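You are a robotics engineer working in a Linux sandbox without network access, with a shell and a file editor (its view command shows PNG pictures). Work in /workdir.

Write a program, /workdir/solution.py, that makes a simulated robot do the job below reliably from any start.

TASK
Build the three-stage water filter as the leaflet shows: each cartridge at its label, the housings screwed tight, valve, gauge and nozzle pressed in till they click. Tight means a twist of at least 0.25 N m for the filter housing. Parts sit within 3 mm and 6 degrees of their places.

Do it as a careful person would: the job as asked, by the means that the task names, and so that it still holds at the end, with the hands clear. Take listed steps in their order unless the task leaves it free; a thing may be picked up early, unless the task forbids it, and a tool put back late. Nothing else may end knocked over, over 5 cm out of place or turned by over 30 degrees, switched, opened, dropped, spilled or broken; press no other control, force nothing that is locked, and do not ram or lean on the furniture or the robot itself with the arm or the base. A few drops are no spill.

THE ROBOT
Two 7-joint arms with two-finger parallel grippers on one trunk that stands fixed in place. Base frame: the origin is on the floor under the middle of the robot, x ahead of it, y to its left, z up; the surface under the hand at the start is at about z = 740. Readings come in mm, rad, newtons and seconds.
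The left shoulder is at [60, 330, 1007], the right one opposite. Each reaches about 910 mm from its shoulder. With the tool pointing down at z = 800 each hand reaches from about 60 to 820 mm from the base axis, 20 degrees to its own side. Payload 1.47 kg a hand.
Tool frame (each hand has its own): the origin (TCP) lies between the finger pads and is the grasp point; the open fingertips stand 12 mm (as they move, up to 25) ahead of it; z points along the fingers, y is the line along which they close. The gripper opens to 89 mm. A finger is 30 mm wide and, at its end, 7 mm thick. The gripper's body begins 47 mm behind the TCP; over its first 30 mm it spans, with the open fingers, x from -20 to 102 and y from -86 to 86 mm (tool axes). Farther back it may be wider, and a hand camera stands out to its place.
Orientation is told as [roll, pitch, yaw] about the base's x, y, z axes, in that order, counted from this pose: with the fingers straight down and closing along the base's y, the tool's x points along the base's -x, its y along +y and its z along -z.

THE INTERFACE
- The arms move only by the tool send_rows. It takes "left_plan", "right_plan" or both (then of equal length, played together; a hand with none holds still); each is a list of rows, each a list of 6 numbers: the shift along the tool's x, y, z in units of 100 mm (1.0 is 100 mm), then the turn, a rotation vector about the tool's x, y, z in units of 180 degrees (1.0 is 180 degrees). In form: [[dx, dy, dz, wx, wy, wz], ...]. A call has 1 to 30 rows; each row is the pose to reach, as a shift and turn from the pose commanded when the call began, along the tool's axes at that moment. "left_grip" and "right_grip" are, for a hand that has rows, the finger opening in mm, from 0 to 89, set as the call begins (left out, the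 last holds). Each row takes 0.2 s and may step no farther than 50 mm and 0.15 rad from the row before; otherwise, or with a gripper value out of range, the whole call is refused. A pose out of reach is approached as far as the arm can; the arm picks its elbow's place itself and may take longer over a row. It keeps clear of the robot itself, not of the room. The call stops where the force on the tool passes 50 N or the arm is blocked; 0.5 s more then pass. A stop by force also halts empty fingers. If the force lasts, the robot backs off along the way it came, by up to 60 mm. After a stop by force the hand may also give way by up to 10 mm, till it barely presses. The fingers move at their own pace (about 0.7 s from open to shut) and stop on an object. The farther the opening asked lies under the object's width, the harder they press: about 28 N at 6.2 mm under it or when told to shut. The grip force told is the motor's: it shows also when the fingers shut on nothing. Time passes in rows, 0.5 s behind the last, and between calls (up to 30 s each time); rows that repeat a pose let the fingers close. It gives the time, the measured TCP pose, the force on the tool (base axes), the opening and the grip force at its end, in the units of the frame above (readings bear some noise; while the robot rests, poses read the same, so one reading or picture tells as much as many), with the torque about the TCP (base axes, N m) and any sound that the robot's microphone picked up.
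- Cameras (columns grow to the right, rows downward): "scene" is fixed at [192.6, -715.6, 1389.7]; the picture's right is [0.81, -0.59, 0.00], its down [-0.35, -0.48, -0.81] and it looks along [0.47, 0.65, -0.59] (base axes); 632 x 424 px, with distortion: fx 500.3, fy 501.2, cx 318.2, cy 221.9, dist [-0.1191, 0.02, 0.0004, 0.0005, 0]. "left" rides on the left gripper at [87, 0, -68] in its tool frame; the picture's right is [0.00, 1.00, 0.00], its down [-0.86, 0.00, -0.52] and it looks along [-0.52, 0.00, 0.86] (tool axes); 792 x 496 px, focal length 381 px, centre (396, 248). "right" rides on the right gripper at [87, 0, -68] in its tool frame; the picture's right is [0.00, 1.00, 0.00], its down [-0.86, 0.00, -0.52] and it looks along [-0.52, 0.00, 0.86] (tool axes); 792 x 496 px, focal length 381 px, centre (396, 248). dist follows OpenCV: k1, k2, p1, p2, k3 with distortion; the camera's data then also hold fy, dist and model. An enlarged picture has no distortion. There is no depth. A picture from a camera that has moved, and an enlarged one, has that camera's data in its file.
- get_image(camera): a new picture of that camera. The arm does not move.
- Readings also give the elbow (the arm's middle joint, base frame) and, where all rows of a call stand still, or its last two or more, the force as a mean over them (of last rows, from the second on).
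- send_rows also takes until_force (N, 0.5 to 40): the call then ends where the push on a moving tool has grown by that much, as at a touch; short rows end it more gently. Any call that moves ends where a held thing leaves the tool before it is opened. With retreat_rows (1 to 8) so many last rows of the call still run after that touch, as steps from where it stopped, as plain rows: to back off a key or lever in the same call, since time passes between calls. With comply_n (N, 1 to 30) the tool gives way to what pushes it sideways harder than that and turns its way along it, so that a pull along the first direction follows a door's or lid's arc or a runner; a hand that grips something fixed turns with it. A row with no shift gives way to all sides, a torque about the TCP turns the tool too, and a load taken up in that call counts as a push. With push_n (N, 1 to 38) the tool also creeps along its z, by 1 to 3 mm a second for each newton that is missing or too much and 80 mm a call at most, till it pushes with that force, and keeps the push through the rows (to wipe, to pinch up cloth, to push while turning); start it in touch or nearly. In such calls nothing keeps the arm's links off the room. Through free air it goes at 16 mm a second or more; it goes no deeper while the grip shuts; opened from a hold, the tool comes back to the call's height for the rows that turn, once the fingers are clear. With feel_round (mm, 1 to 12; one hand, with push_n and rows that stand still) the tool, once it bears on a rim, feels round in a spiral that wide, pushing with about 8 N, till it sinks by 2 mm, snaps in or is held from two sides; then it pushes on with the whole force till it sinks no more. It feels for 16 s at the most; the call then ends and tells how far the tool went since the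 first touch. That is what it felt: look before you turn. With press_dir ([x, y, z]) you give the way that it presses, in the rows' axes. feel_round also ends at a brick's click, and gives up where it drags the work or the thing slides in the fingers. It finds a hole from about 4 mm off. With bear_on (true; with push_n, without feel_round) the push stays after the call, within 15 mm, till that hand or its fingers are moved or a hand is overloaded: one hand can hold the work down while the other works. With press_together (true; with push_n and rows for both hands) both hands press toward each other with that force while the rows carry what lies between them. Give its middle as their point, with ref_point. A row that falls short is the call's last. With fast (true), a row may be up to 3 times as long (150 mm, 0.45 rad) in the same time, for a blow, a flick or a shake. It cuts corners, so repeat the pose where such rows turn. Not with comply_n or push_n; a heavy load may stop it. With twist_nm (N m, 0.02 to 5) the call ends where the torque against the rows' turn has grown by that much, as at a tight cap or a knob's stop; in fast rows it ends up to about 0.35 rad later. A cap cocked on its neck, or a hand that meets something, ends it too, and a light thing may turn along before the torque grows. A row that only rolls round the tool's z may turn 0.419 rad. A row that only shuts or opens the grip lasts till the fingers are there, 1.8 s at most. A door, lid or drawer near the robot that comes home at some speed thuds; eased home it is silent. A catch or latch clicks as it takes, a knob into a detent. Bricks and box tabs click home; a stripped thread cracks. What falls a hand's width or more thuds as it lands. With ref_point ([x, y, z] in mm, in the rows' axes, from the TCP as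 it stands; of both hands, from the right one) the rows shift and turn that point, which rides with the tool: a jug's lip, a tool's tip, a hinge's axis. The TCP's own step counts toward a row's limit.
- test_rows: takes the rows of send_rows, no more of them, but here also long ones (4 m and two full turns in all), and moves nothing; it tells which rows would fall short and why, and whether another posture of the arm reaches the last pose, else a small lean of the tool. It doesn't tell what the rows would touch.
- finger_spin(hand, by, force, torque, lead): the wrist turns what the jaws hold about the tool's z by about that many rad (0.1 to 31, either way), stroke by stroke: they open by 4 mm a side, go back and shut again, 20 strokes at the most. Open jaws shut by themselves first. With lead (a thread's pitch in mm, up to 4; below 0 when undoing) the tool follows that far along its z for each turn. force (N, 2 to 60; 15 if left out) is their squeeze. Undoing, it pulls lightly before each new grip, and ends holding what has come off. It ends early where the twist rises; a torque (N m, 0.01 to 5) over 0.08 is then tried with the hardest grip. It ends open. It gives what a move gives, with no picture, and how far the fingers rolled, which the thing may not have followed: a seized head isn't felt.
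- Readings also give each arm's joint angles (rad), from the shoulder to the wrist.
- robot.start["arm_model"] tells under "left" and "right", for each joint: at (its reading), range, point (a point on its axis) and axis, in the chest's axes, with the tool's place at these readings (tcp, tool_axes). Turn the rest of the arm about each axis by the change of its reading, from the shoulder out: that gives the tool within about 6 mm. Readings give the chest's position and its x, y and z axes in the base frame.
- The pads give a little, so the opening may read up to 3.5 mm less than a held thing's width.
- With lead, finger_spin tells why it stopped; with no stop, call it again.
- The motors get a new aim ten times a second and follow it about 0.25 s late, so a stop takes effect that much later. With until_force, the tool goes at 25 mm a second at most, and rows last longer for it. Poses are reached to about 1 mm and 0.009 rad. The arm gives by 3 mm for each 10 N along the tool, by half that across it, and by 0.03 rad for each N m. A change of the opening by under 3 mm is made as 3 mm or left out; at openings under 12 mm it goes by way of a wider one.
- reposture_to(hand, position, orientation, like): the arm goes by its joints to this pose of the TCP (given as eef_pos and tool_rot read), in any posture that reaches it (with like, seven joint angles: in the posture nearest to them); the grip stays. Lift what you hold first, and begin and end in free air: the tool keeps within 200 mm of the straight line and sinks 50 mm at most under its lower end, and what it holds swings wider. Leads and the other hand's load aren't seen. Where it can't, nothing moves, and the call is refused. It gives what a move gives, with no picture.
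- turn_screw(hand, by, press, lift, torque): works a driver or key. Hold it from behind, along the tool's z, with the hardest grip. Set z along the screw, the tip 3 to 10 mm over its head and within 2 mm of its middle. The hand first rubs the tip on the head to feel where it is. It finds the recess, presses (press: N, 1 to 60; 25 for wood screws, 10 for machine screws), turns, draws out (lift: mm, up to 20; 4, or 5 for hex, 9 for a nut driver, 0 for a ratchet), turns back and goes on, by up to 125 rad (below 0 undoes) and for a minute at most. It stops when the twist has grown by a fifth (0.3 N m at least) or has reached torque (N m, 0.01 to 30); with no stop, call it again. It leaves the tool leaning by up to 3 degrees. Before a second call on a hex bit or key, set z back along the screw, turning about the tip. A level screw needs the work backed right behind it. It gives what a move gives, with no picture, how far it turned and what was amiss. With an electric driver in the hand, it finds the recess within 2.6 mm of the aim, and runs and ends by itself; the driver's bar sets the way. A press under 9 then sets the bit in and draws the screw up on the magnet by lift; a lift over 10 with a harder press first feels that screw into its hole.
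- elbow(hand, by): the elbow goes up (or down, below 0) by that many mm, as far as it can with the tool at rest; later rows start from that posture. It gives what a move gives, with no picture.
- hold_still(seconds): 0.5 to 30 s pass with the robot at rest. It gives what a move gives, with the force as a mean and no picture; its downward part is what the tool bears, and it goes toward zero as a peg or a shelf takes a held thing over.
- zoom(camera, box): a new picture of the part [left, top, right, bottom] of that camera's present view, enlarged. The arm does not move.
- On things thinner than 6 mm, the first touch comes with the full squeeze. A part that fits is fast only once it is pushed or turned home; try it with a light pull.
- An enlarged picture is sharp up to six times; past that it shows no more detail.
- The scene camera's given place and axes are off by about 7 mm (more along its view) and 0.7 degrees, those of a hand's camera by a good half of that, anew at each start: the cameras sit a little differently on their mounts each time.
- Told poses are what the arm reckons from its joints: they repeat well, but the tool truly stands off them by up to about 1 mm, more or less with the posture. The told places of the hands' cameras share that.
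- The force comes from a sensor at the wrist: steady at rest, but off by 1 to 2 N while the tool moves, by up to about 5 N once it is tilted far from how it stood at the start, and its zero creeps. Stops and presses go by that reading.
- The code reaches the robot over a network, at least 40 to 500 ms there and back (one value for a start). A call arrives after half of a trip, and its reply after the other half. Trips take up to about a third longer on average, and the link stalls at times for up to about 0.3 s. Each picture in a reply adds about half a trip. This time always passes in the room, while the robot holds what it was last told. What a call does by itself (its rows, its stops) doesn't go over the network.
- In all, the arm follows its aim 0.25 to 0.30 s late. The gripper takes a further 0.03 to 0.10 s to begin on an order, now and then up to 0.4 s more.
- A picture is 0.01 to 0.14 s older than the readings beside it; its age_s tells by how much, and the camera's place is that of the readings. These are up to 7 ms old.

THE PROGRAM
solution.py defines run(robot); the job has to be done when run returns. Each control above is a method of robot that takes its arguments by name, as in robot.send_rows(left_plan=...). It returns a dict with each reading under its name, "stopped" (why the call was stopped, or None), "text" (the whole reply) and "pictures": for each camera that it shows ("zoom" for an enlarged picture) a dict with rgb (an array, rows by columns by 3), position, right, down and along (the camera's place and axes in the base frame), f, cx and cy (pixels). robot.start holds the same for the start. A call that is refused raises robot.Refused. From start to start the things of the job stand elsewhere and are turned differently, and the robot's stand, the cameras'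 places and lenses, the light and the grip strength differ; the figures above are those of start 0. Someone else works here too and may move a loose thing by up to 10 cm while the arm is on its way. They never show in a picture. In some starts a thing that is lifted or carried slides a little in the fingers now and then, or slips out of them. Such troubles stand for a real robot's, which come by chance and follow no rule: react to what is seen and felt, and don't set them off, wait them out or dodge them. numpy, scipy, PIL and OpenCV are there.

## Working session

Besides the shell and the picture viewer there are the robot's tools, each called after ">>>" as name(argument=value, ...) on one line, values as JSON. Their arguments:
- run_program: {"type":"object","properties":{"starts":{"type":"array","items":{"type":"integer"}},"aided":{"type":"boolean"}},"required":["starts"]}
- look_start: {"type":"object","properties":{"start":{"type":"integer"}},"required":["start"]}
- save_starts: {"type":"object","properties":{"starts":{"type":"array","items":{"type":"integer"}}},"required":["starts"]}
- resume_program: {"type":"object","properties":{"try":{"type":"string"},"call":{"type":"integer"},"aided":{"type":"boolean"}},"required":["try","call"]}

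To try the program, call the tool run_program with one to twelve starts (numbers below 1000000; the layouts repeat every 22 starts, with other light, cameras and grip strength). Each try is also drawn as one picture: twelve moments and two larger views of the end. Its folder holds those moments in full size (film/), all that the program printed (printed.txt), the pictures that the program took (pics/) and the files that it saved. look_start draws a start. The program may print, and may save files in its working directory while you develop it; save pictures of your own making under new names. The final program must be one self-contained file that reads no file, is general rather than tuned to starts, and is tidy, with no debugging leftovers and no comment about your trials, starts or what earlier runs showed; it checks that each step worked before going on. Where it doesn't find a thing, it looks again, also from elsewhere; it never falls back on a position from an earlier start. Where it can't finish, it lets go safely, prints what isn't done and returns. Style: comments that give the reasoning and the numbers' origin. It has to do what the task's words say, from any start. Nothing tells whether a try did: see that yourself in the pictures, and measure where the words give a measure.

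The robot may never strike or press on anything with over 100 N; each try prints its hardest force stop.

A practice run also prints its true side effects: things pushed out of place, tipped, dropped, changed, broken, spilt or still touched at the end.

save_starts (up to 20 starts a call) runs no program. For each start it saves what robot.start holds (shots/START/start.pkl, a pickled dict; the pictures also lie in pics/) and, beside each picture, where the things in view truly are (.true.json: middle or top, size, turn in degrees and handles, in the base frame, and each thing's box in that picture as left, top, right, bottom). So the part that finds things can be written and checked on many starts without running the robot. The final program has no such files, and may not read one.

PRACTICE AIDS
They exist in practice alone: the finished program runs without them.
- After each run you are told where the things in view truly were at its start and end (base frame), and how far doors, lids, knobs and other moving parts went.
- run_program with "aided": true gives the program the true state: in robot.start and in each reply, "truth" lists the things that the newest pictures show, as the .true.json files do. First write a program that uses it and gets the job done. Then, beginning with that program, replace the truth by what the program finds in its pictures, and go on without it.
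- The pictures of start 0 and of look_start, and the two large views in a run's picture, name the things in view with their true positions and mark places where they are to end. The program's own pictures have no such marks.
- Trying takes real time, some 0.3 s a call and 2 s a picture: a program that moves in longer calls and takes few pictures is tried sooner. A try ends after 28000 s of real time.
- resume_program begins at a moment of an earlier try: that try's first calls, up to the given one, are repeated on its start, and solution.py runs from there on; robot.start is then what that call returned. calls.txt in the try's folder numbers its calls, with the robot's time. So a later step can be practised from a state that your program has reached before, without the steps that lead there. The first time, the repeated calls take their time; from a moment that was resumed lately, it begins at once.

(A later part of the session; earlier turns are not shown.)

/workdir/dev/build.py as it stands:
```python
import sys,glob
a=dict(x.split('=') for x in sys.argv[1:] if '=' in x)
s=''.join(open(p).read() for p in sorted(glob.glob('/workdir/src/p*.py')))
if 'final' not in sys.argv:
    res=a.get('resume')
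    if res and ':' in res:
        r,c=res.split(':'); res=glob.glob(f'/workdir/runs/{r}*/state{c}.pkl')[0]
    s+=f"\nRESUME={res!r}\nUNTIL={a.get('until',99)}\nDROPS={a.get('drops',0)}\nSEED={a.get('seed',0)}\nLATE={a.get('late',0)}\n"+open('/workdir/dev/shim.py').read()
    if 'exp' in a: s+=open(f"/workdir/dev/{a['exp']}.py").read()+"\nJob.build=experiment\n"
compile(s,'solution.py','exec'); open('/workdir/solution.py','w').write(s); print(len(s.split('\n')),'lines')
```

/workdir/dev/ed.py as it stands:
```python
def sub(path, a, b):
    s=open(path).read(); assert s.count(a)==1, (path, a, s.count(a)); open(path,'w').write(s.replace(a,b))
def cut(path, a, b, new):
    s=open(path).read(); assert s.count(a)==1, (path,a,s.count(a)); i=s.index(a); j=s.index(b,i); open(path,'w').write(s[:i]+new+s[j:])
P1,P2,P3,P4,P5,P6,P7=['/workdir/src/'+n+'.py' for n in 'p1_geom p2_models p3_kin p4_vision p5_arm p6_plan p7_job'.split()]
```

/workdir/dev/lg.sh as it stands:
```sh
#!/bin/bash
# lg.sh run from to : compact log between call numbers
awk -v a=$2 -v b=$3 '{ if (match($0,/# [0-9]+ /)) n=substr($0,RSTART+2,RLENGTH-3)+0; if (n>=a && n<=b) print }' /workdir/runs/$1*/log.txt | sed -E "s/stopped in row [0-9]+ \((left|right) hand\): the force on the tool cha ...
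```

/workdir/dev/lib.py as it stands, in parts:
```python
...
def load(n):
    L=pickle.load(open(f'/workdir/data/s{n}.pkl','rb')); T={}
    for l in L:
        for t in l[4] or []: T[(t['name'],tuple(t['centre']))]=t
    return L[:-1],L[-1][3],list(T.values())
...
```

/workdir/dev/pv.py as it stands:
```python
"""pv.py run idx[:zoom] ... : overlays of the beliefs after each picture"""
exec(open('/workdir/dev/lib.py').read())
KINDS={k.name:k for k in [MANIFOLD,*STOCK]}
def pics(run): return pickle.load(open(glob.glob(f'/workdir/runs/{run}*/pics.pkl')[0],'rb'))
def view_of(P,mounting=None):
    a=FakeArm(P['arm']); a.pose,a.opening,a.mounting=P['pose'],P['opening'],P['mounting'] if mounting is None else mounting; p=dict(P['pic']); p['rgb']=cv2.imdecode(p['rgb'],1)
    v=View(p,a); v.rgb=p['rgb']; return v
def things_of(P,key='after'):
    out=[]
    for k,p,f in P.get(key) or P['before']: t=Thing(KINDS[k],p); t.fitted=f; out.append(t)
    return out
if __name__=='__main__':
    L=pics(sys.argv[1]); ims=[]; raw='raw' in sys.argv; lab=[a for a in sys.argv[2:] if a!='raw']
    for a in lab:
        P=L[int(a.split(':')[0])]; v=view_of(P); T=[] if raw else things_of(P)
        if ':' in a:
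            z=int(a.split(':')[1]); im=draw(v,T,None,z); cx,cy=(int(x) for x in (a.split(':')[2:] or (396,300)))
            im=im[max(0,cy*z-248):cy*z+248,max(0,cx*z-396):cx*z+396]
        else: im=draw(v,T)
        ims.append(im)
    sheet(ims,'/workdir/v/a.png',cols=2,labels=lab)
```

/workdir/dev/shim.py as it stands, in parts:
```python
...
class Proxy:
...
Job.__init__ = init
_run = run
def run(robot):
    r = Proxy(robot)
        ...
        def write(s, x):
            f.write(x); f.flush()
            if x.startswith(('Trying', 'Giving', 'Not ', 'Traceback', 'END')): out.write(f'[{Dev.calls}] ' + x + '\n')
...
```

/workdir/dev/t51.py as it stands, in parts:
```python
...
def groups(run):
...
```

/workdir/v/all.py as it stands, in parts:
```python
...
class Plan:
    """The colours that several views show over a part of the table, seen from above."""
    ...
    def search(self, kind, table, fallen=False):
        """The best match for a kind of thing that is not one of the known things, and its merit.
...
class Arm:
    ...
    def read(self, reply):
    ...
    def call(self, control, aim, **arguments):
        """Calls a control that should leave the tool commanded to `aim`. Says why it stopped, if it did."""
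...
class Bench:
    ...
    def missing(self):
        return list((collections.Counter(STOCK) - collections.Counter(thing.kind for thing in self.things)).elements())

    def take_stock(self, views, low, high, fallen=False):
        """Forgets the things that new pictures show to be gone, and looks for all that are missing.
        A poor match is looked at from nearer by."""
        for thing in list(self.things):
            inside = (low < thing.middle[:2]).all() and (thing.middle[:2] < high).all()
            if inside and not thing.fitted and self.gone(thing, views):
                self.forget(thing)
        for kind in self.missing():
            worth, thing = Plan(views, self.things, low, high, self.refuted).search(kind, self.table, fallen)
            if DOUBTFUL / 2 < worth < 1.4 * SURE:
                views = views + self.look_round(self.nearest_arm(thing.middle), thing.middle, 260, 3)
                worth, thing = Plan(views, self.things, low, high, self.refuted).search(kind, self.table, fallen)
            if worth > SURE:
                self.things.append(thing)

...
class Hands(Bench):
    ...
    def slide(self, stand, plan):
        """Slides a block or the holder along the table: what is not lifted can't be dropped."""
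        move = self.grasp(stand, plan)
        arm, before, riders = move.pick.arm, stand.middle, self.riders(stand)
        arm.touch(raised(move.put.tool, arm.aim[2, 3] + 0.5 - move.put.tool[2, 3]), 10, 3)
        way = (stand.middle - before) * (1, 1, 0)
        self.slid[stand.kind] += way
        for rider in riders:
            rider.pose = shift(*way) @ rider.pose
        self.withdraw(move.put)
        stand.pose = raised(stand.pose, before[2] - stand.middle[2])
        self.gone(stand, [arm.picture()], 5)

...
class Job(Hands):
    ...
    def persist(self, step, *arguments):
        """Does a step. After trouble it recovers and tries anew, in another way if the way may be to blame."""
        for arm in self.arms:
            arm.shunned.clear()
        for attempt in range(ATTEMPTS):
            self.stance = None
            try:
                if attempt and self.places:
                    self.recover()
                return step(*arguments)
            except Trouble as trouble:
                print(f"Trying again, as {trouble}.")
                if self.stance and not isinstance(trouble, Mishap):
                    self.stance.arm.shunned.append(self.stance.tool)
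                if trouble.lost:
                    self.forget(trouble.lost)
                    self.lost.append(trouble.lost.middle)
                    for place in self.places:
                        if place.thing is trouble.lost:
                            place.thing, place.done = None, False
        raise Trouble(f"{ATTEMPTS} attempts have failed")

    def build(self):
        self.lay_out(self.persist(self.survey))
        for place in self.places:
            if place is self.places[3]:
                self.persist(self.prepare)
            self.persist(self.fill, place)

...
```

View /workdir/runs/059_start151/film.png

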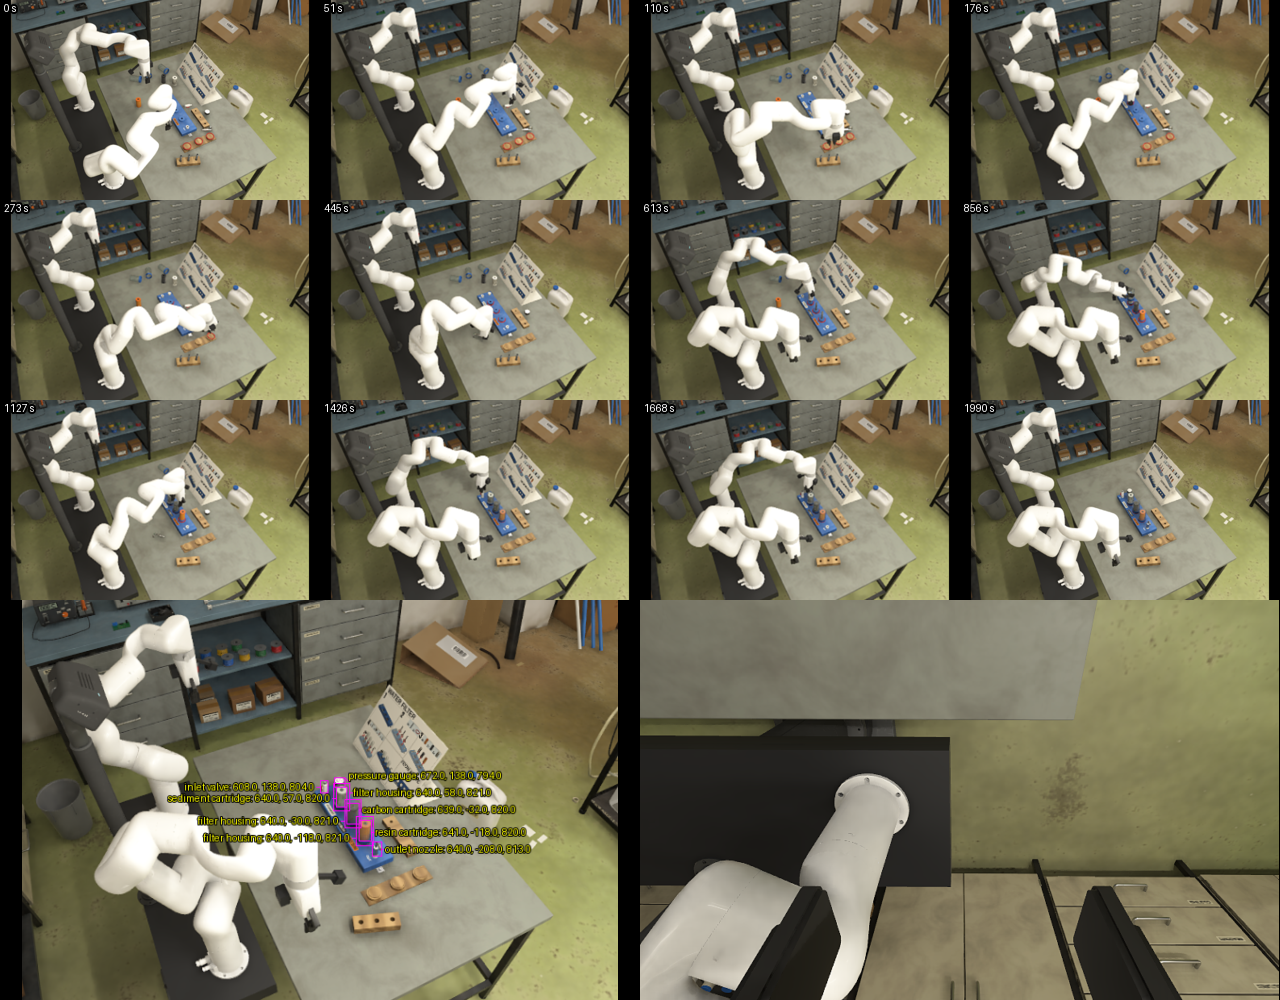

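```bash
cd /workdir; python3 - <<'E'
exec(open('/workdir/dev/ed.py').read())
sub(P7,'''        for kind in self.missing():
            worth, thing = Plan(views, self.things, low, high, self.refuted).search(kind, self.table, fallen)
''','''        for kind in self.missing() if views else ():
            worth, thing = Plan(views, self.things, low, high, self.refuted).search(kind, self.table, fallen)
''')
sub(P7,'''    except Trouble as trouble:
        undone = [place.kind.name for place in job.places if not place.done] or ["all parts"]
        print(f"Giving up, as {trouble}. Not fitted: {', '.join(undone)}.")
''','''    except Exception as trouble:  # whatever the cause, the hands have to let go safely
        undone = [place.kind.name for place in job.places if not place.done] or ["all parts"]
        print(f"Giving up: {trouble}. Not fitted: {', '.join(undone)}.")
''')
sub(P7,'''"""Slides a block or the holder along the table: what is not lifted can't be dropped."""''','''"""Slides a block or the holder the short way along the table, which keeps it level under its parts."""''')
s=open('dev/shim.py').read()
s=s.replace("_run = run\n","_build = Job.build\ndef build(s):\n    try: _build(s)\n    except Trouble: raise\n    except Exception: print(traceback.format_exc()); raise\nJob.build = build\n_run = run\n")
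open('dev/shim.py','w').write(s)
E
python3 dev/build.py; for n in 1007 1003 1010 1017; do echo $((n%22)); done
```

```text
2675 lines
17
13
20
5
```

>>> run_program(starts=[1007,1003,1010,1017], aided=true)

```text
start 1007: the program ran to its end; ended at 1791 s after 715 calls; force stops 0; side effects: trio gauge on the floor; picture: runs/060_start1007/film.png
truly, at the start (base frame, mm): seal ring middle [561.0, -300.0, 760.0], turned -94.0 degrees; core tube middle [588.0, -418.0, 790.0], turned -80.0 degrees; sediment cartridge middle [434.0, 227.0, 776.0], turned -114.0 degrees; seal ring middle [651.0, -306.0, 760.0], turned -94.0 degrees; core tube middle [637.0, -410.0, 790.0], turned -80.0 degrees; carbon cartridge middle [703.0, 221.0, 776.0], turned -28.0 degrees; seal ring middle [741.0, -312.0, 760.0], turned -94.0 degrees; core tube middle [686.0, -401.0, 790.0], turned -80.0 degrees; resin cartridge middle [467.0, 147.0, 776.0], turned -173.0 degrees; filter housing middle [541.0, 351.0, 767.0], turned 126.0 degrees; filter housing middle [652.0, 350.0, 767.0], turned -35.0 degrees; filter housing middle [750.0, 355.0, 787.0], turned -90.0 degrees; inlet valve middle [880.0, -77.0, 748.0], turned -108.0 degrees; pressure gauge middle [724.0, -152.0, 762.0], turned -14.0 degrees; outlet nozzle middle [886.0, -230.0, 747.0], turned -119.0 degrees
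truly, at the end (base frame, mm): seal ring middle [639.0, -30.0, 772.0], turned 11.0 degrees; core tube middle [588.0, -418.0, 790.0], turned -80.0 degrees; sediment cartridge middle [434.0, 227.0, 776.0], turned -114.0 degrees; seal ring middle [639.0, 58.0, 772.0], turned 97.0 degrees; core tube middle [637.0, -410.0, 790.0], turned -80.0 degrees; carbon cartridge middle [703.0, 221.0, 776.0], turned -28.0 degrees; seal ring middle [640.0, -119.0, 772.0], turned -13.0 degrees; core tube middle [686.0, -401.0, 790.0], turned -80.0 degrees; resin cartridge middle [467.0, 147.0, 776.0], turned -173.0 degrees; filter housing middle [541.0, 351.0, 767.0], turned 126.0 degrees; filter housing middle [652.0, 350.0, 767.0], turned -35.0 degrees; filter housing middle [750.0, 355.0, 787.0], turned -90.0 degrees; inlet valve middle [880.0, -77.0, 748.0], turned -108.0 degrees; outlet nozzle middle [886.0, -230.0, 747.0], turned -119.0 degrees
[173] Trying again, as the pressure gauge left the fingers.
[221] Trying again, as no pressure gauge is to be seen.
[274] Trying again, as no pressure gauge is to be seen.
[328] Trying again, as no pressure gauge is to be seen.
[374] Trying again, as no pressure gauge is to be seen.
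[423] Trying again, as no pressure gauge is to be seen.
[466] Trying again, as no pressure gauge is to be seen.
[520] Trying again, as no pressure gauge is to be seen.
[567] Trying again, as no pressure gauge is to be seen.
[617] Trying again, as no pressure gauge is to be seen.
[660] Trying again, as no pressure gauge is to be seen.
[712] Trying again, as no pressure gauge is to be seen.
[712] Giving up: 12 attempts have failed. Not fitted: core tube, core tube, core tube, sediment cartridge, carbon cartridge, resin cartridge, filter housing, filter housing, filter housing, inlet valve, pressure gauge, outlet nozzle.
[715] END calls 715 t 1791 cpu 792 pics 227

start 1003: the program ran to its end; ended at 1854 s after 823 calls; force stops 0; side effects: none; picture: runs/060_start1003/film.png
truly, at the start (base frame, mm): seal ring middle [530.0, -218.0, 760.0], turned -83.0 degrees; core tube middle [523.0, -326.0, 790.0], turned -98.0 degrees; sediment cartridge middle [706.0, 375.0, 776.0], turned 60.0 degrees; seal ring middle [620.0, -207.0, 760.0], turned -83.0 degrees; core tube middle [572.0, -332.0, 790.0], turned -98.0 degrees; carbon cartridge middle [745.0, 246.0, 776.0], turned -4.0 degrees; seal ring middle [709.0, -196.0, 760.0], turned -83.0 degrees; core tube middle [622.0, -339.0, 790.0], turned -98.0 degrees; resin cartridge middle [588.0, 289.0, 776.0], turned -78.0 degrees; filter housing middle [564.0, 441.0, 767.0], turned 160.0 degrees; filter housing middle [672.0, 485.0, 767.0], turned -154.0 degrees; filter housing middle [768.0, 504.0, 767.0], turned 50.0 degrees; inlet valve middle [736.0, 39.0, 749.0], turned 5.0 degrees; pressure gauge middle [723.0, -55.0, 762.0], turned -41.0 degrees; outlet nozzle middle [888.0, -46.0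, 747.0], turned 42.0 degrees; tube block middle [572.0, -332.0, 755.0], turned -98.0 degrees
truly, at the end (base frame, mm): sediment cartridge middle [640.0, 159.0, 820.0], turned 15.0 degrees; seal ring middle [640.0, 69.0, 772.0], turned -50.0 degrees; core tube middle [640.0, -19.0, 814.0], turned 90.0 degrees; carbon cartridge middle [640.0, 70.0, 820.0], turned 26.0 degrees; seal ring middle [639.0, -18.0, 772.0], turned -90.0 degrees; resin cartridge middle [640.0, -19.0, 820.0], turned 43.0 degrees; filter housing middle [640.0, 158.0, 821.0], turned -124.0 degrees; filter housing middle [640.0, 70.0, 821.0], turned 57.0 degrees; filter housing middle [640.0, -18.0, 821.0], turned 59.0 degrees; inlet valve middle [608.0, 238.0, 804.0], turned -90.0 degrees; pressure gauge middle [672.0, 238.0, 794.0], turned -91.0 degrees; outlet nozzle middle [640.0, -108.0, 813.0], turned -90.0 degrees
[258] Trying again, as the left arm falls short of its goal.
[823] END calls 823 t 1854 cpu 224 pics 122

start 1010: the program ran to its end; ended at 1902 s after 889 calls; force stops 1, the hardest at 50 N; side effects: none; picture: runs/060_start1010/film.png
truly, at the start (base frame, mm): seal ring middle [492.0, -217.0, 760.0], turned -91.0 degrees; core tube middle [661.0, -331.0, 790.0], turned -94.0 degrees; sediment cartridge middle [752.0, 259.0, 776.0], turned -34.0 degrees; seal ring middle [582.0, -219.0, 760.0], turned -91.0 degrees; core tube middle [710.0, -335.0, 790.0], turned -94.0 degrees; carbon cartridge middle [749.0, 354.0, 776.0], turned -75.0 degrees; seal ring middle [672.0, -221.0, 760.0], turned -91.0 degrees; core tube middle [760.0, -338.0, 790.0], turned -94.0 degrees; resin cartridge middle [416.0, 293.0, 776.0], turned -132.0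 degrees; filter housing middle [605.0, 591.0, 767.0], turned -168.0 degrees; filter housing middle [654.0, 428.0, 767.0], turned -52.0 degrees; filter housing middle [728.0, 539.0, 767.0], turned -168.0 degrees; inlet valve middle [739.0, 147.0, 748.0], turned 14.0 degrees; pressure gauge middle [864.0, 61.0, 762.0], turned 163.0 degrees; outlet nozzle middle [735.0, -95.0, 747.0], turned -20.0 degrees
truly, at the end (base frame, mm): 
[266] Trying again, as the carbon cartridge left the fingers.
[283] Trying again, as the outlet nozzle seems not to be where it was.
[327] Trying again, as the resin cartridge left the fingers.
[732] Trying again, as the outlet nozzle does not go into its place.
[889] END calls 889 t 1902 cpu 186 pics 138

start 1017: the program ran to its end; ended at 1857 s after 829 calls; force stops 0; side effects: none; picture: runs/060_start1017/film.png
truly, at the start (base frame, mm): seal ring middle [590.0, -299.0, 760.0], turned -86.0 degrees; core tube middle [634.0, -397.0, 790.0], turned -108.0 degrees; sediment cartridge middle [748.0, 253.0, 776.0], turned -91.0 degrees; seal ring middle [680.0, -293.0, 760.0], turned -86.0 degrees; core tube middle [681.0, -413.0, 790.0], turned -108.0 degrees; carbon cartridge middle [756.0, 163.0, 776.0], turned 64.0 degrees; seal ring middle [770.0, -287.0, 760.0], turned -86.0 degrees; core tube middle [729.0, -428.0, 790.0], turned -108.0 degrees; resin cartridge middle [476.0, 248.0, 776.0], turned 47.0 degrees; filter housing middle [495.0, 377.0, 767.0], turned 124.0 degrees; filter housing middle [617.0, 397.0, 767.0], turned -92.0 degrees; filter housing middle [819.0, 465.0, 767.0], turned 86.0 degrees; inlet valve middle [729.0, -42.0, 748.0], turned -28.0 degrees; pressure gauge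 middle [829.0, -174.0, 762.0], turned -22.0 degrees; outlet nozzle middle [733.0, -196.0, 747.0], turned -20.0 degrees
truly, at the end (base frame, mm): sediment cartridge middle [641.0, 58.0, 820.0], turned -61.0 degrees; seal ring middle [640.0, 58.0, 772.0], turned -157.0 degrees; core tube middle [640.0, -118.0, 814.0], turned 75.0 degrees; carbon cartridge middle [640.0, -30.0, 820.0], turned -12.0 degrees; seal ring middle [639.0, -119.0, 772.0], turned -89.0 degrees; resin cartridge middle [640.0, -118.0, 820.0], turned 62.0 degrees; filter housing middle [640.0, -118.0, 821.0], turned 13.0 degrees; filter housing middle [640.0, 58.0, 821.0], turned -20.0 degrees; filter housing middle [640.0, -30.0, 821.0], turned 45.0 degrees; inlet valve middle [608.0, 138.0, 804.0], turned -90.0 degrees; pressure gauge middle [672.0, 138.0, 794.0], turned -91.0 degrees; outlet nozzle middle [640.0, -209.0, 813.0], turned -91.0 degrees
[829] END calls 829 t 1857 cpu 297 pics 122
```

```bash
cd /workdir; dev/lg.sh 060_start1007 158 200 "pictures_from"; echo ------; dev/lg.sh 060_start1010 675 889 | grep -E "Trying|<|snap|limit|^>|^=|picture" | cut -c1-200
```

```text
 # 158 297s R send 1 [ 630.5 -139.5 809.1] F [ 0. -0.2 0.5] w 9.7 
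 # 159 298s R send 1 {g: 20.0} [ 630.6 -139.5 809.2] F [ 0. -0.2 0.7] w 19.6 
 # 160 300s R send 7 [ 630.1 -140. 879.7] F [ 0.4 0. -0.2] w 19.6 
 # 161 picture 33 right insert
 > seen_at seal ring
 < seen_at merit 0.82 err [ 0.1 0.6 17. ] tilt 0/0 yaw -90/-13.0
== call 161 t 300 cpu 49
> prepare
 > take pressure gauge
 > come_to pressure gauge
 # 162 331s R send 1 {g: 51.48} [ 630.1 -140. 879.3] F [ 0.4 -0.1 -0.1] w 51.7 
 # 163 332s R send 1 [ 629.9 -140.1 893.9] F [ 0.2 -0.2 0. ] w 51.7 
 # 164 334s R repo [ 717.1 -151.9 903.1] F [ 0.4 -0.3 -0.1] w 51.7 
 # 165 335s R send 2 [ 717. -152. 872.5] F [ 0.2 -0.4 0.4] w 51.7 
 # 166 picture 34 right come_to
 gone? outlet nozzle False moved 2.2 err [-0.3 -1.8 0.4] tilt 90/90 yaw -117/-119.0
 < come_to right lean 30/60 cost 1.4 w 37 s 0 o 51 back 0/0 err [-1.1 -0.8 0.1] tilt 0/0 yaw -0/-14.0
 # 167 336s R send 1 [ 716. -152.2 873.3] F [ 0.2 -0.4 -0.1] w 51.7 
 # 168 342s R send 28 {u: 5} [ 716. -152.6 803. ] F [ 0.3 -0.2 -0.1] w 51.7 
 # 169 343s R send 1 {g: 0.0} [ 716.1 -152.7 803.2] F [ 0.4 -0.2 0. ] w 36.9 
 # 170 346s R send 10 {u: 14} [ 716.1 -153. 832.8] F [ 0.3 0. -0.6] w 36.9 
 > set_down
 # 171 348s R send 5 [ 715.9 -152.4 937.4] F [ 0.2 -0.7 -1.2] Tz 0.07 w 36.9 
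 # 172 351s R repo [563.3 -25.6 922.4] F [ 0.1 0.3 -0.3] w 35.9 
 # 173 353s R repo [547.4 -17.6 915.2] F [-0.6 1.3 0.1] w 0.0 stopped (right hand): the held thing left the tool
Trying again, as the pressure gauge left the fingers.
> recover
 # 174 354s R send 1 {g: 14.0} [548.9 -18.8 916.2] F [-0.1 -0.1 -0.1] w 14.1 ['heard: thud']
 # 175 357s R repo [ 567.3 -122.6 979.8] F [ 0.1 -0.1 -0.1] w 14.1 
 # 176 358s R send 1 {g: 89.0} [ 567.4 -122.4 980.1] F [0.3 0. 0. ] w 88.7 
 # 178 360s R repo [654.4 -71.8 980.2] F [ 0. 0. -0.2] w 88.7 
 # 180 362s R repo [ 603.2 -67.5 1003.2] F [ 0.2 -0.2 -0.2] w 88.7 
 # 181 364s R repo [467.7 -21.9 980.9] F [ 0.3 -0.2 -0.3] w 88.7 
 # 183 366s R repo [ 566.5 2.9 1003.2] F [-0.1 0. -0.1] w 88.7 
 # 184 369s R repo [567.2 78. 980.3] F [ 0.5 -0.5 -0.2] w 88.7 
 > take_stock
 # 186 383s R repo [650.9 1.4 967.2] F [ 0.4 -0.6 -0.9] w 88.7 
 # 187 385s R repo [ 669. -275.5 902.4] F [ 0.5 -0.4 -0.4] Tz 0.05 w 88.7 
 # 189 387s R repo [ 734.4 -146.3 937.6] F [ 0.7 -0.1 -0.4] Tz 0.05 w 88.7 
 # 190 390s R repo [ 732.9 -190. 913.1] F [0.6 0. 0.1] w 88.7 
 # 192 392s R repo [ 691.6 -214. 913.8] F [ 0.4 0.2 -0.2] w 88.7 
 < take_stock missing ['pressure gauge']
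 # 194 411s R repo [ 508.1 -440.1 1092.5] F [0.7 0.5 0.2] w 88.7 
 # 195 414s R repo [ 250.8 -480. 1129.6] F [0.7 0.1 0.1] w 88.7 
 # 196 415s L repo [ 371. 630. 1097.1] F [-0.1 -0.2 -1.4] w 88.7 
 # 198 417s L repo [ 671.7 589.5 1097.5] F [-0.2 -0.2 -1. ] w 88.7 
 # 200 420s L repo [ 671. 241.3 1096.8] F [ 0. -0.1 -1.2] w 88.7 
------
 # 682 picture 108 right come_to
 < come_to right lean 15/75 cost 3.0 w 19 s 0 o 33 back 0/45 
> insert outlet nozzle
 # 691 picture 109 right aim
 < measure_load [640.4 -97.9 809.7] share 0.43 
 < mouth [-0.2 0.1 46.2]
 # 706 picture 110 right aim
 < measure_load [640.4 -98.9 809.3] share 0.50 
 < mouth [ 0.6 -0. 46.2]
 # 720 picture 111 right aim
 < measure_load [640.7 -96.5 810.5] share 0.26 
 < mouth [ 0.8 0.5 45.9]
 # 722 picture 112 right aim
 < measure_load [641.1 -98.6 809.4] share 0.48 
 < mouth [ 0.8 0.8 46.1]
 # 724 picture 113 right aim
 < measure_load [641.4 -97.5 810.5] share 0.48 
 < mouth [ 0.8 0.7 46.1]
Trying again, as the outlet nozzle does not go into its place.
> recover
 # 744 picture 114 right set_down
 < take_stock missing []
> take outlet nozzle
 # 765 picture 119 left come_to
 < come_to left lean 60/30 cost 0.5 w 19 s 0 o 33 back 0/45 
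> insert outlet nozzle
 # 775 picture 120 left aim
 < measure_load [640.4 -98.2 810. ] share 0.56 
 < mouth [ 1. 0.1 45.9]
 # 783 picture 121 left push_past_seal
 < measure_load [639.6 -98.4 784.8] share 0.40 
> seat outlet nozzle
 < inspect foot 776.7 
 < inspect foot 779.5 
 < inspect foot 778.9 
 # 870 1874s R send 1 [639.9 -96.2 846.1] F [ 5.2 4.9 24.1] w 8.2 ['heard: snap']
 < inspect foot 773.2 
```

View /workdir/runs/060_start1010/film.png

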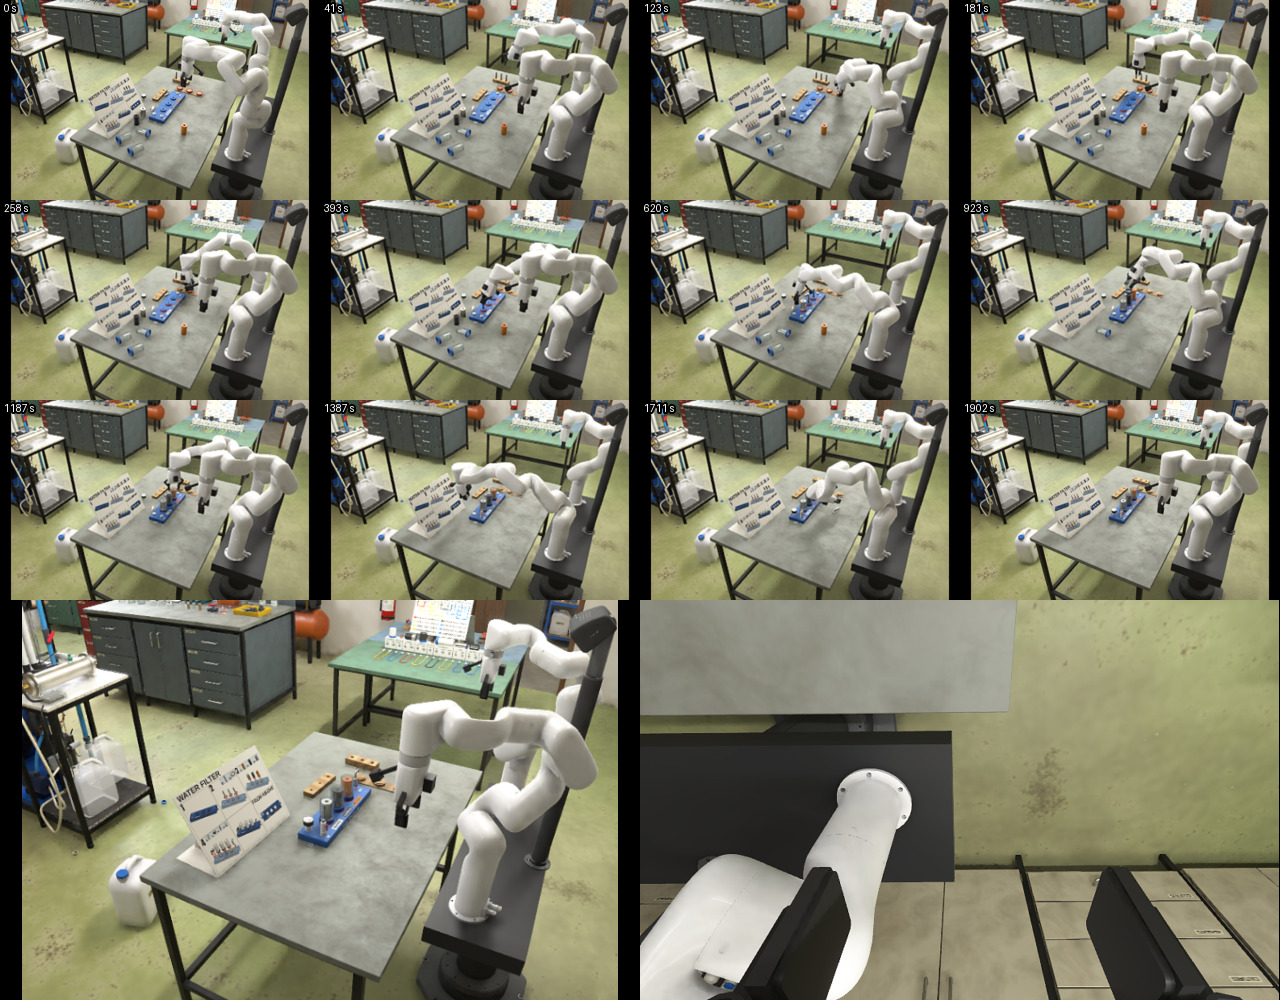

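```bash
cd /workdir; python3 - <<'E'
import re,glob,pickle,numpy as np
for r in sorted(glob.glob('runs/0[456]*')):
    try: log=open(r+'/log.txt').read().split('\n'); L=pickle.load(open(r+'/pics.pkl','rb'))
    except Exception: continue
    for i,l in enumerate(log):
        m=re.match(r'Trying again, as the (.*) left the fingers',l)
        if not m: continue
        k=m.group(1); p=log[i-1]; test='TEST' in p
        pos=re.search(r'\[ *([-\d.]+) +([-\d.]+) +([-\d.]+) *\]',p); call=re.search(r'# (\d+)',p)
        if not pos: continue
        pos=np.array(pos.groups(),float); call=int(call.group(1))
        before=[P for P in L if P['call']<call]; after=[P for P in L if P['call']>call]
        old=[q[:3,3] for n,q,f in (before[-1].get('after') or before[-1]['before']) if n==k] if before else []
        n0=len(old); found=None
        for P in after[:24]:
            c=[q for n,q,f in P.get('after') or [] if n==k]
            if len(c)==n0: found=c[-1]; break
        print(r[5:],k,'TEST' if test else 'slip',p.split()[4] if not test else '',pos.round(), None if found is None else (found[:3,3].round(), round(float(np.linalg.norm((found[:3,3]-pos)[:2])))))
st=pickle.load(open(glob.glob('runs/060_start1007/state50.pkl')[0] if glob.glob('runs/060_start1007/state50.pkl') else sorted(glob.glob('runs/060_start1007/state*.pkl'))[0],'rb')); print(st['table'].min(0),st['table'].max(0))
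L=pickle.load(open('runs/060_start1010/pics.pkl','rb')); print([len(P['truth'] or []) for P in L])
E
python3 dev/pv.py 060_start1010 134 135 136 137 raw
```

```text
050_start116 inlet valve slip repo [556. 141. 910.] (array([651., 281., 750.]), 170)
050_start130 resin cartridge slip repo [579. 140. 957.] (array([458., 117., 759.]), 123)
051_start129 sediment cartridge slip repo [688. 103. 951.] (array([727., -67., 759.]), 174)
052_start113 core tube slip repo [ 685. -282.  948.] (array([ 682., -302.,  746.]), 20)
052_start114 outlet nozzle slip send [446.   6. 884.] (array([448.,  15., 750.]), 10)
052_start114 outlet nozzle slip send [460.  56. 894.] (array([496.,  -4., 750.]), 70)
053_start113 inlet valve TEST  [ 444. -160.  776.] (array([ 459., -186.,  750.]), 29)
053_start113 sediment cartridge TEST  [641.  58. 851.] (array([641.,  60., 785.]), 2)
053_start113 filter housing slip repo [618. 200. 942.] (array([349., 181., 767.]), 269)
053_start113 outlet nozzle TEST  [ 874. -211.  914.] (array([ 914., -230.,  750.]), 44)
053_start119 core tube TEST  [639.  56. 865.] (array([640.,  57., 769.]), 1)
053_start119 resin cartridge TEST  [668.  58. 948.] (array([675., 270., 759.]), 211)
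053_start119 filter housing TEST  [569. 342. 909.] (array([440., 296., 767.]), 137)
053_start121 sediment cartridge TEST  [657. 199. 942.] (array([658., 199., 740.]), 0)
053_start121 filter housing slip send [750. 300. 930.] (array([752., 293., 740.]), 7)
053_start121 inlet valve TEST  [716.   7. 911.] (array([ 716., -112.,  750.]), 119)
053_start121 pressure gauge TEST  [669.  90. 830.] (array([671.,  88., 774.]), 3)
054_start122 carbon cartridge TEST  [764. 367. 942.] (array([777., 188., 759.]), 180)
054_start122 outlet nozzle TEST  [650. -99. 845.] (array([631., -68., 779.]), 36)
054_start124 pressure gauge TEST  [485. -10. 900.] (array([557., -36., 759.]), 76)
054_start124 filter housing TEST  [634. 111. 919.] None
054_start125 core tube TEST  [639.  55. 885.] (array([640.,  57., 769.]), 1)
054_start125 pressure gauge TEST  [458. -16. 805.] (array([492., -25., 784.]), 35)
055_start127 carbon cartridge slip send [770. 153. 915.] (array([753., 150., 740.]), 18)
055_start127 inlet valve slip repo [565.  62. 901.] (array([601.,  82., 792.]), 41)
056_start127 outlet nozzle slip send [ 883. -219.  799.] (array([ 930., -254.,  750.]), 58)
060_start1007 pressure gauge slip repo [547. -18. 915.] None
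060_start1010 carbon cartridge slip repo [662. 102. 949.] (array([748.,  61., 740.]), 95)
060_start1010 resin cartridge slip send [419. 294. 911.] (array([436., 304., 759.]), 19)
[ 250. -602.] [1038.  550.]
[15, 16, 16, 15, 15, 15, 16, 16, 16, 16, 16, 16, 16, 16, 16, 16, 16, 16, 16, 16, 16, 16, 16, 16, 16, 16, 16, 16, 16, 16, 16, 16, 16, 16, 16, 16, 16, 16, 16, 16, 16, 16, 16, 16, 16, 16, 16, 16, 16, 16, 16, 16, 16, 16, 16, 16, 16, 16, 16, 16, 0, 0, 0, 0, 0, 0, 0, 0, 0, 0, 0, 0, 0, 0, 0, 0, 0, 0, 0, 0, 0, 0, 0, 0, 0, 0, 0, 0, 0, 0, 0, 0, 0, 0, 0, 0, 0, 0, 0, 0, 0, 0, 0, 0, 0, 0, 0, 0, 0, 0, 0, 0, 0, 0, 0, 0, 0, 0, 0, 0, 0, 0, 0, 0, 0, 0, 0, 0, 0, 0, 0, 0, 0, 0, 0, 0, 0, 0]
```

View /workdir/v/a.png

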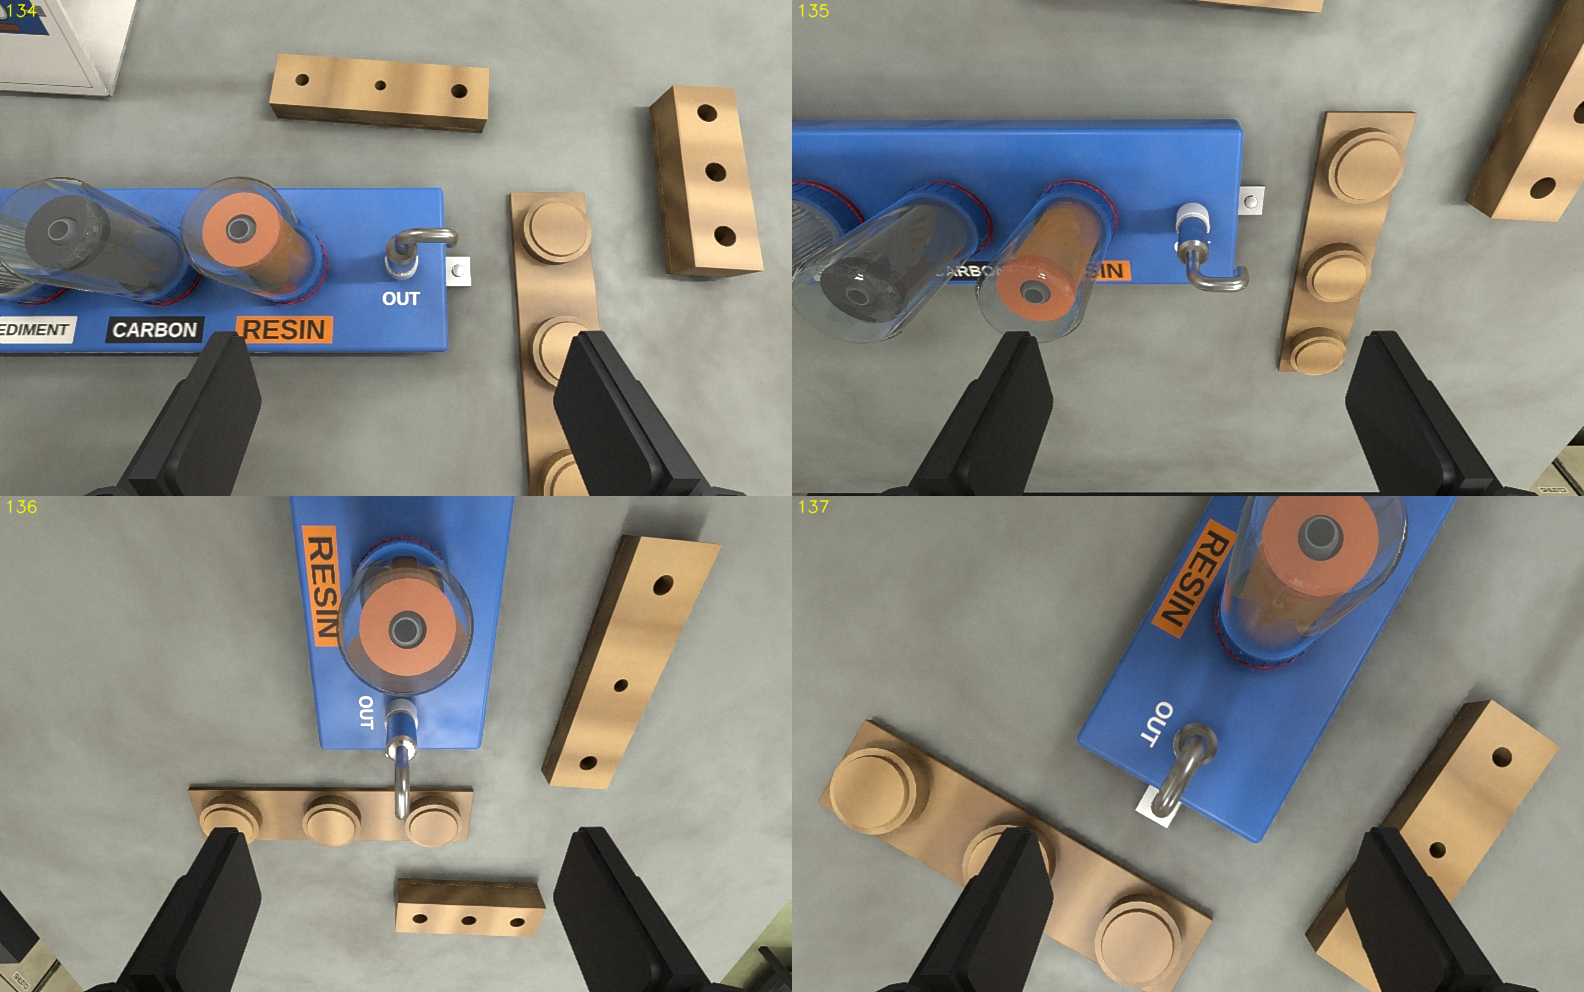

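```bash
cd /workdir; ls; wc -l src/*.py; ls -d runs/* 2>/dev/null | tail -20; ls tries 2>/dev/null | tail -20
```

```text
data
dev
pics
runs
shots
solution.py
src
src_051
src_054
src_057
start0
v
   235 src/p1_geom.py
   248 src/p2_models.py
    95 src/p3_kin.py
   425 src/p4_vision.py
   188 src/p5_arm.py
   398 src/p6_plan.py
   953 src/p7_job.py
  2542 total
runs/052_start113
runs/052_start114
runs/052_start117
runs/053_start113
runs/053_start119
runs/053_start121
runs/054_start122
runs/054_start124
runs/054_start125
runs/055_start127
runs/056_start127
runs/057_start118
runs/057_start128
runs/058_start128
runs/059_start150
runs/059_start151
runs/060_start1003
runs/060_start1007
runs/060_start1010
runs/060_start1017
```

```bash
cd /workdir; cat dev/lg.sh; cat dev/build.py; cat dev/ed.py
```

```text
#!/bin/bash
# lg.sh run from to : compact log between call numbers
awk -v a=$2 -v b=$3 '{ if (match($0,/# [0-9]+ /)) n=substr($0,RSTART+2,RLENGTH-3)+0; if (n>=a && n<=b) print }' /workdir/runs/$1*/log.txt | sed -E "s/stopped in row [0-9]+ \((left|right) hand\): the force on the tool changed.*/TOUCH/; s/; the commanded pose.*//; s/'until_force'/u/; s/'(left|right)_grip'/g/; s/ +/ /g; s/ Tz -?0\.0[0-4]? / /" | grep -v -E "${4:-repo|pictures_from}" | cut -c1-260
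import sys,glob
a=dict(x.split('=') for x in sys.argv[1:] if '=' in x)
s=''.join(open(p).read() for p in sorted(glob.glob('/workdir/src/p*.py')))
if 'final' not in sys.argv:
    res=a.get('resume')
    if res and ':' in res:
        r,c=res.split(':'); res=glob.glob(f'/workdir/runs/{r}*/state{c}.pkl')[0]
    s+=f"\nRESUME={res!r}\nUNTIL={a.get('until',99)}\nDROPS={a.get('drops',0)}\nSEED={a.get('seed',0)}\nLATE={a.get('late',0)}\n"+open('/workdir/dev/shim.py').read()
    if 'exp' in a: s+=open(f"/workdir/dev/{a['exp']}.py").read()+"\nJob.build=experiment\n"
compile(s,'solution.py','exec'); open('/workdir/solution.py','w').write(s); print(len(s.split('\n')),'lines')
def sub(path, a, b):
    s=open(path).read(); assert s.count(a)==1, (path, a, s.count(a)); open(path,'w').write(s.replace(a,b))
def cut(path, a, b, new):
    s=open(path).read(); assert s.count(a)==1, (path,a,s.count(a)); i=s.index(a); j=s.index(b,i); open(path,'w').write(s[:i]+new+s[j:])
P1,P2,P3,P4,P5,P6,P7=['/workdir/src/'+n+'.py' for n in 'p1_geom p2_models p3_kin p4_vision p5_arm p6_plan p7_job'.split()]
```

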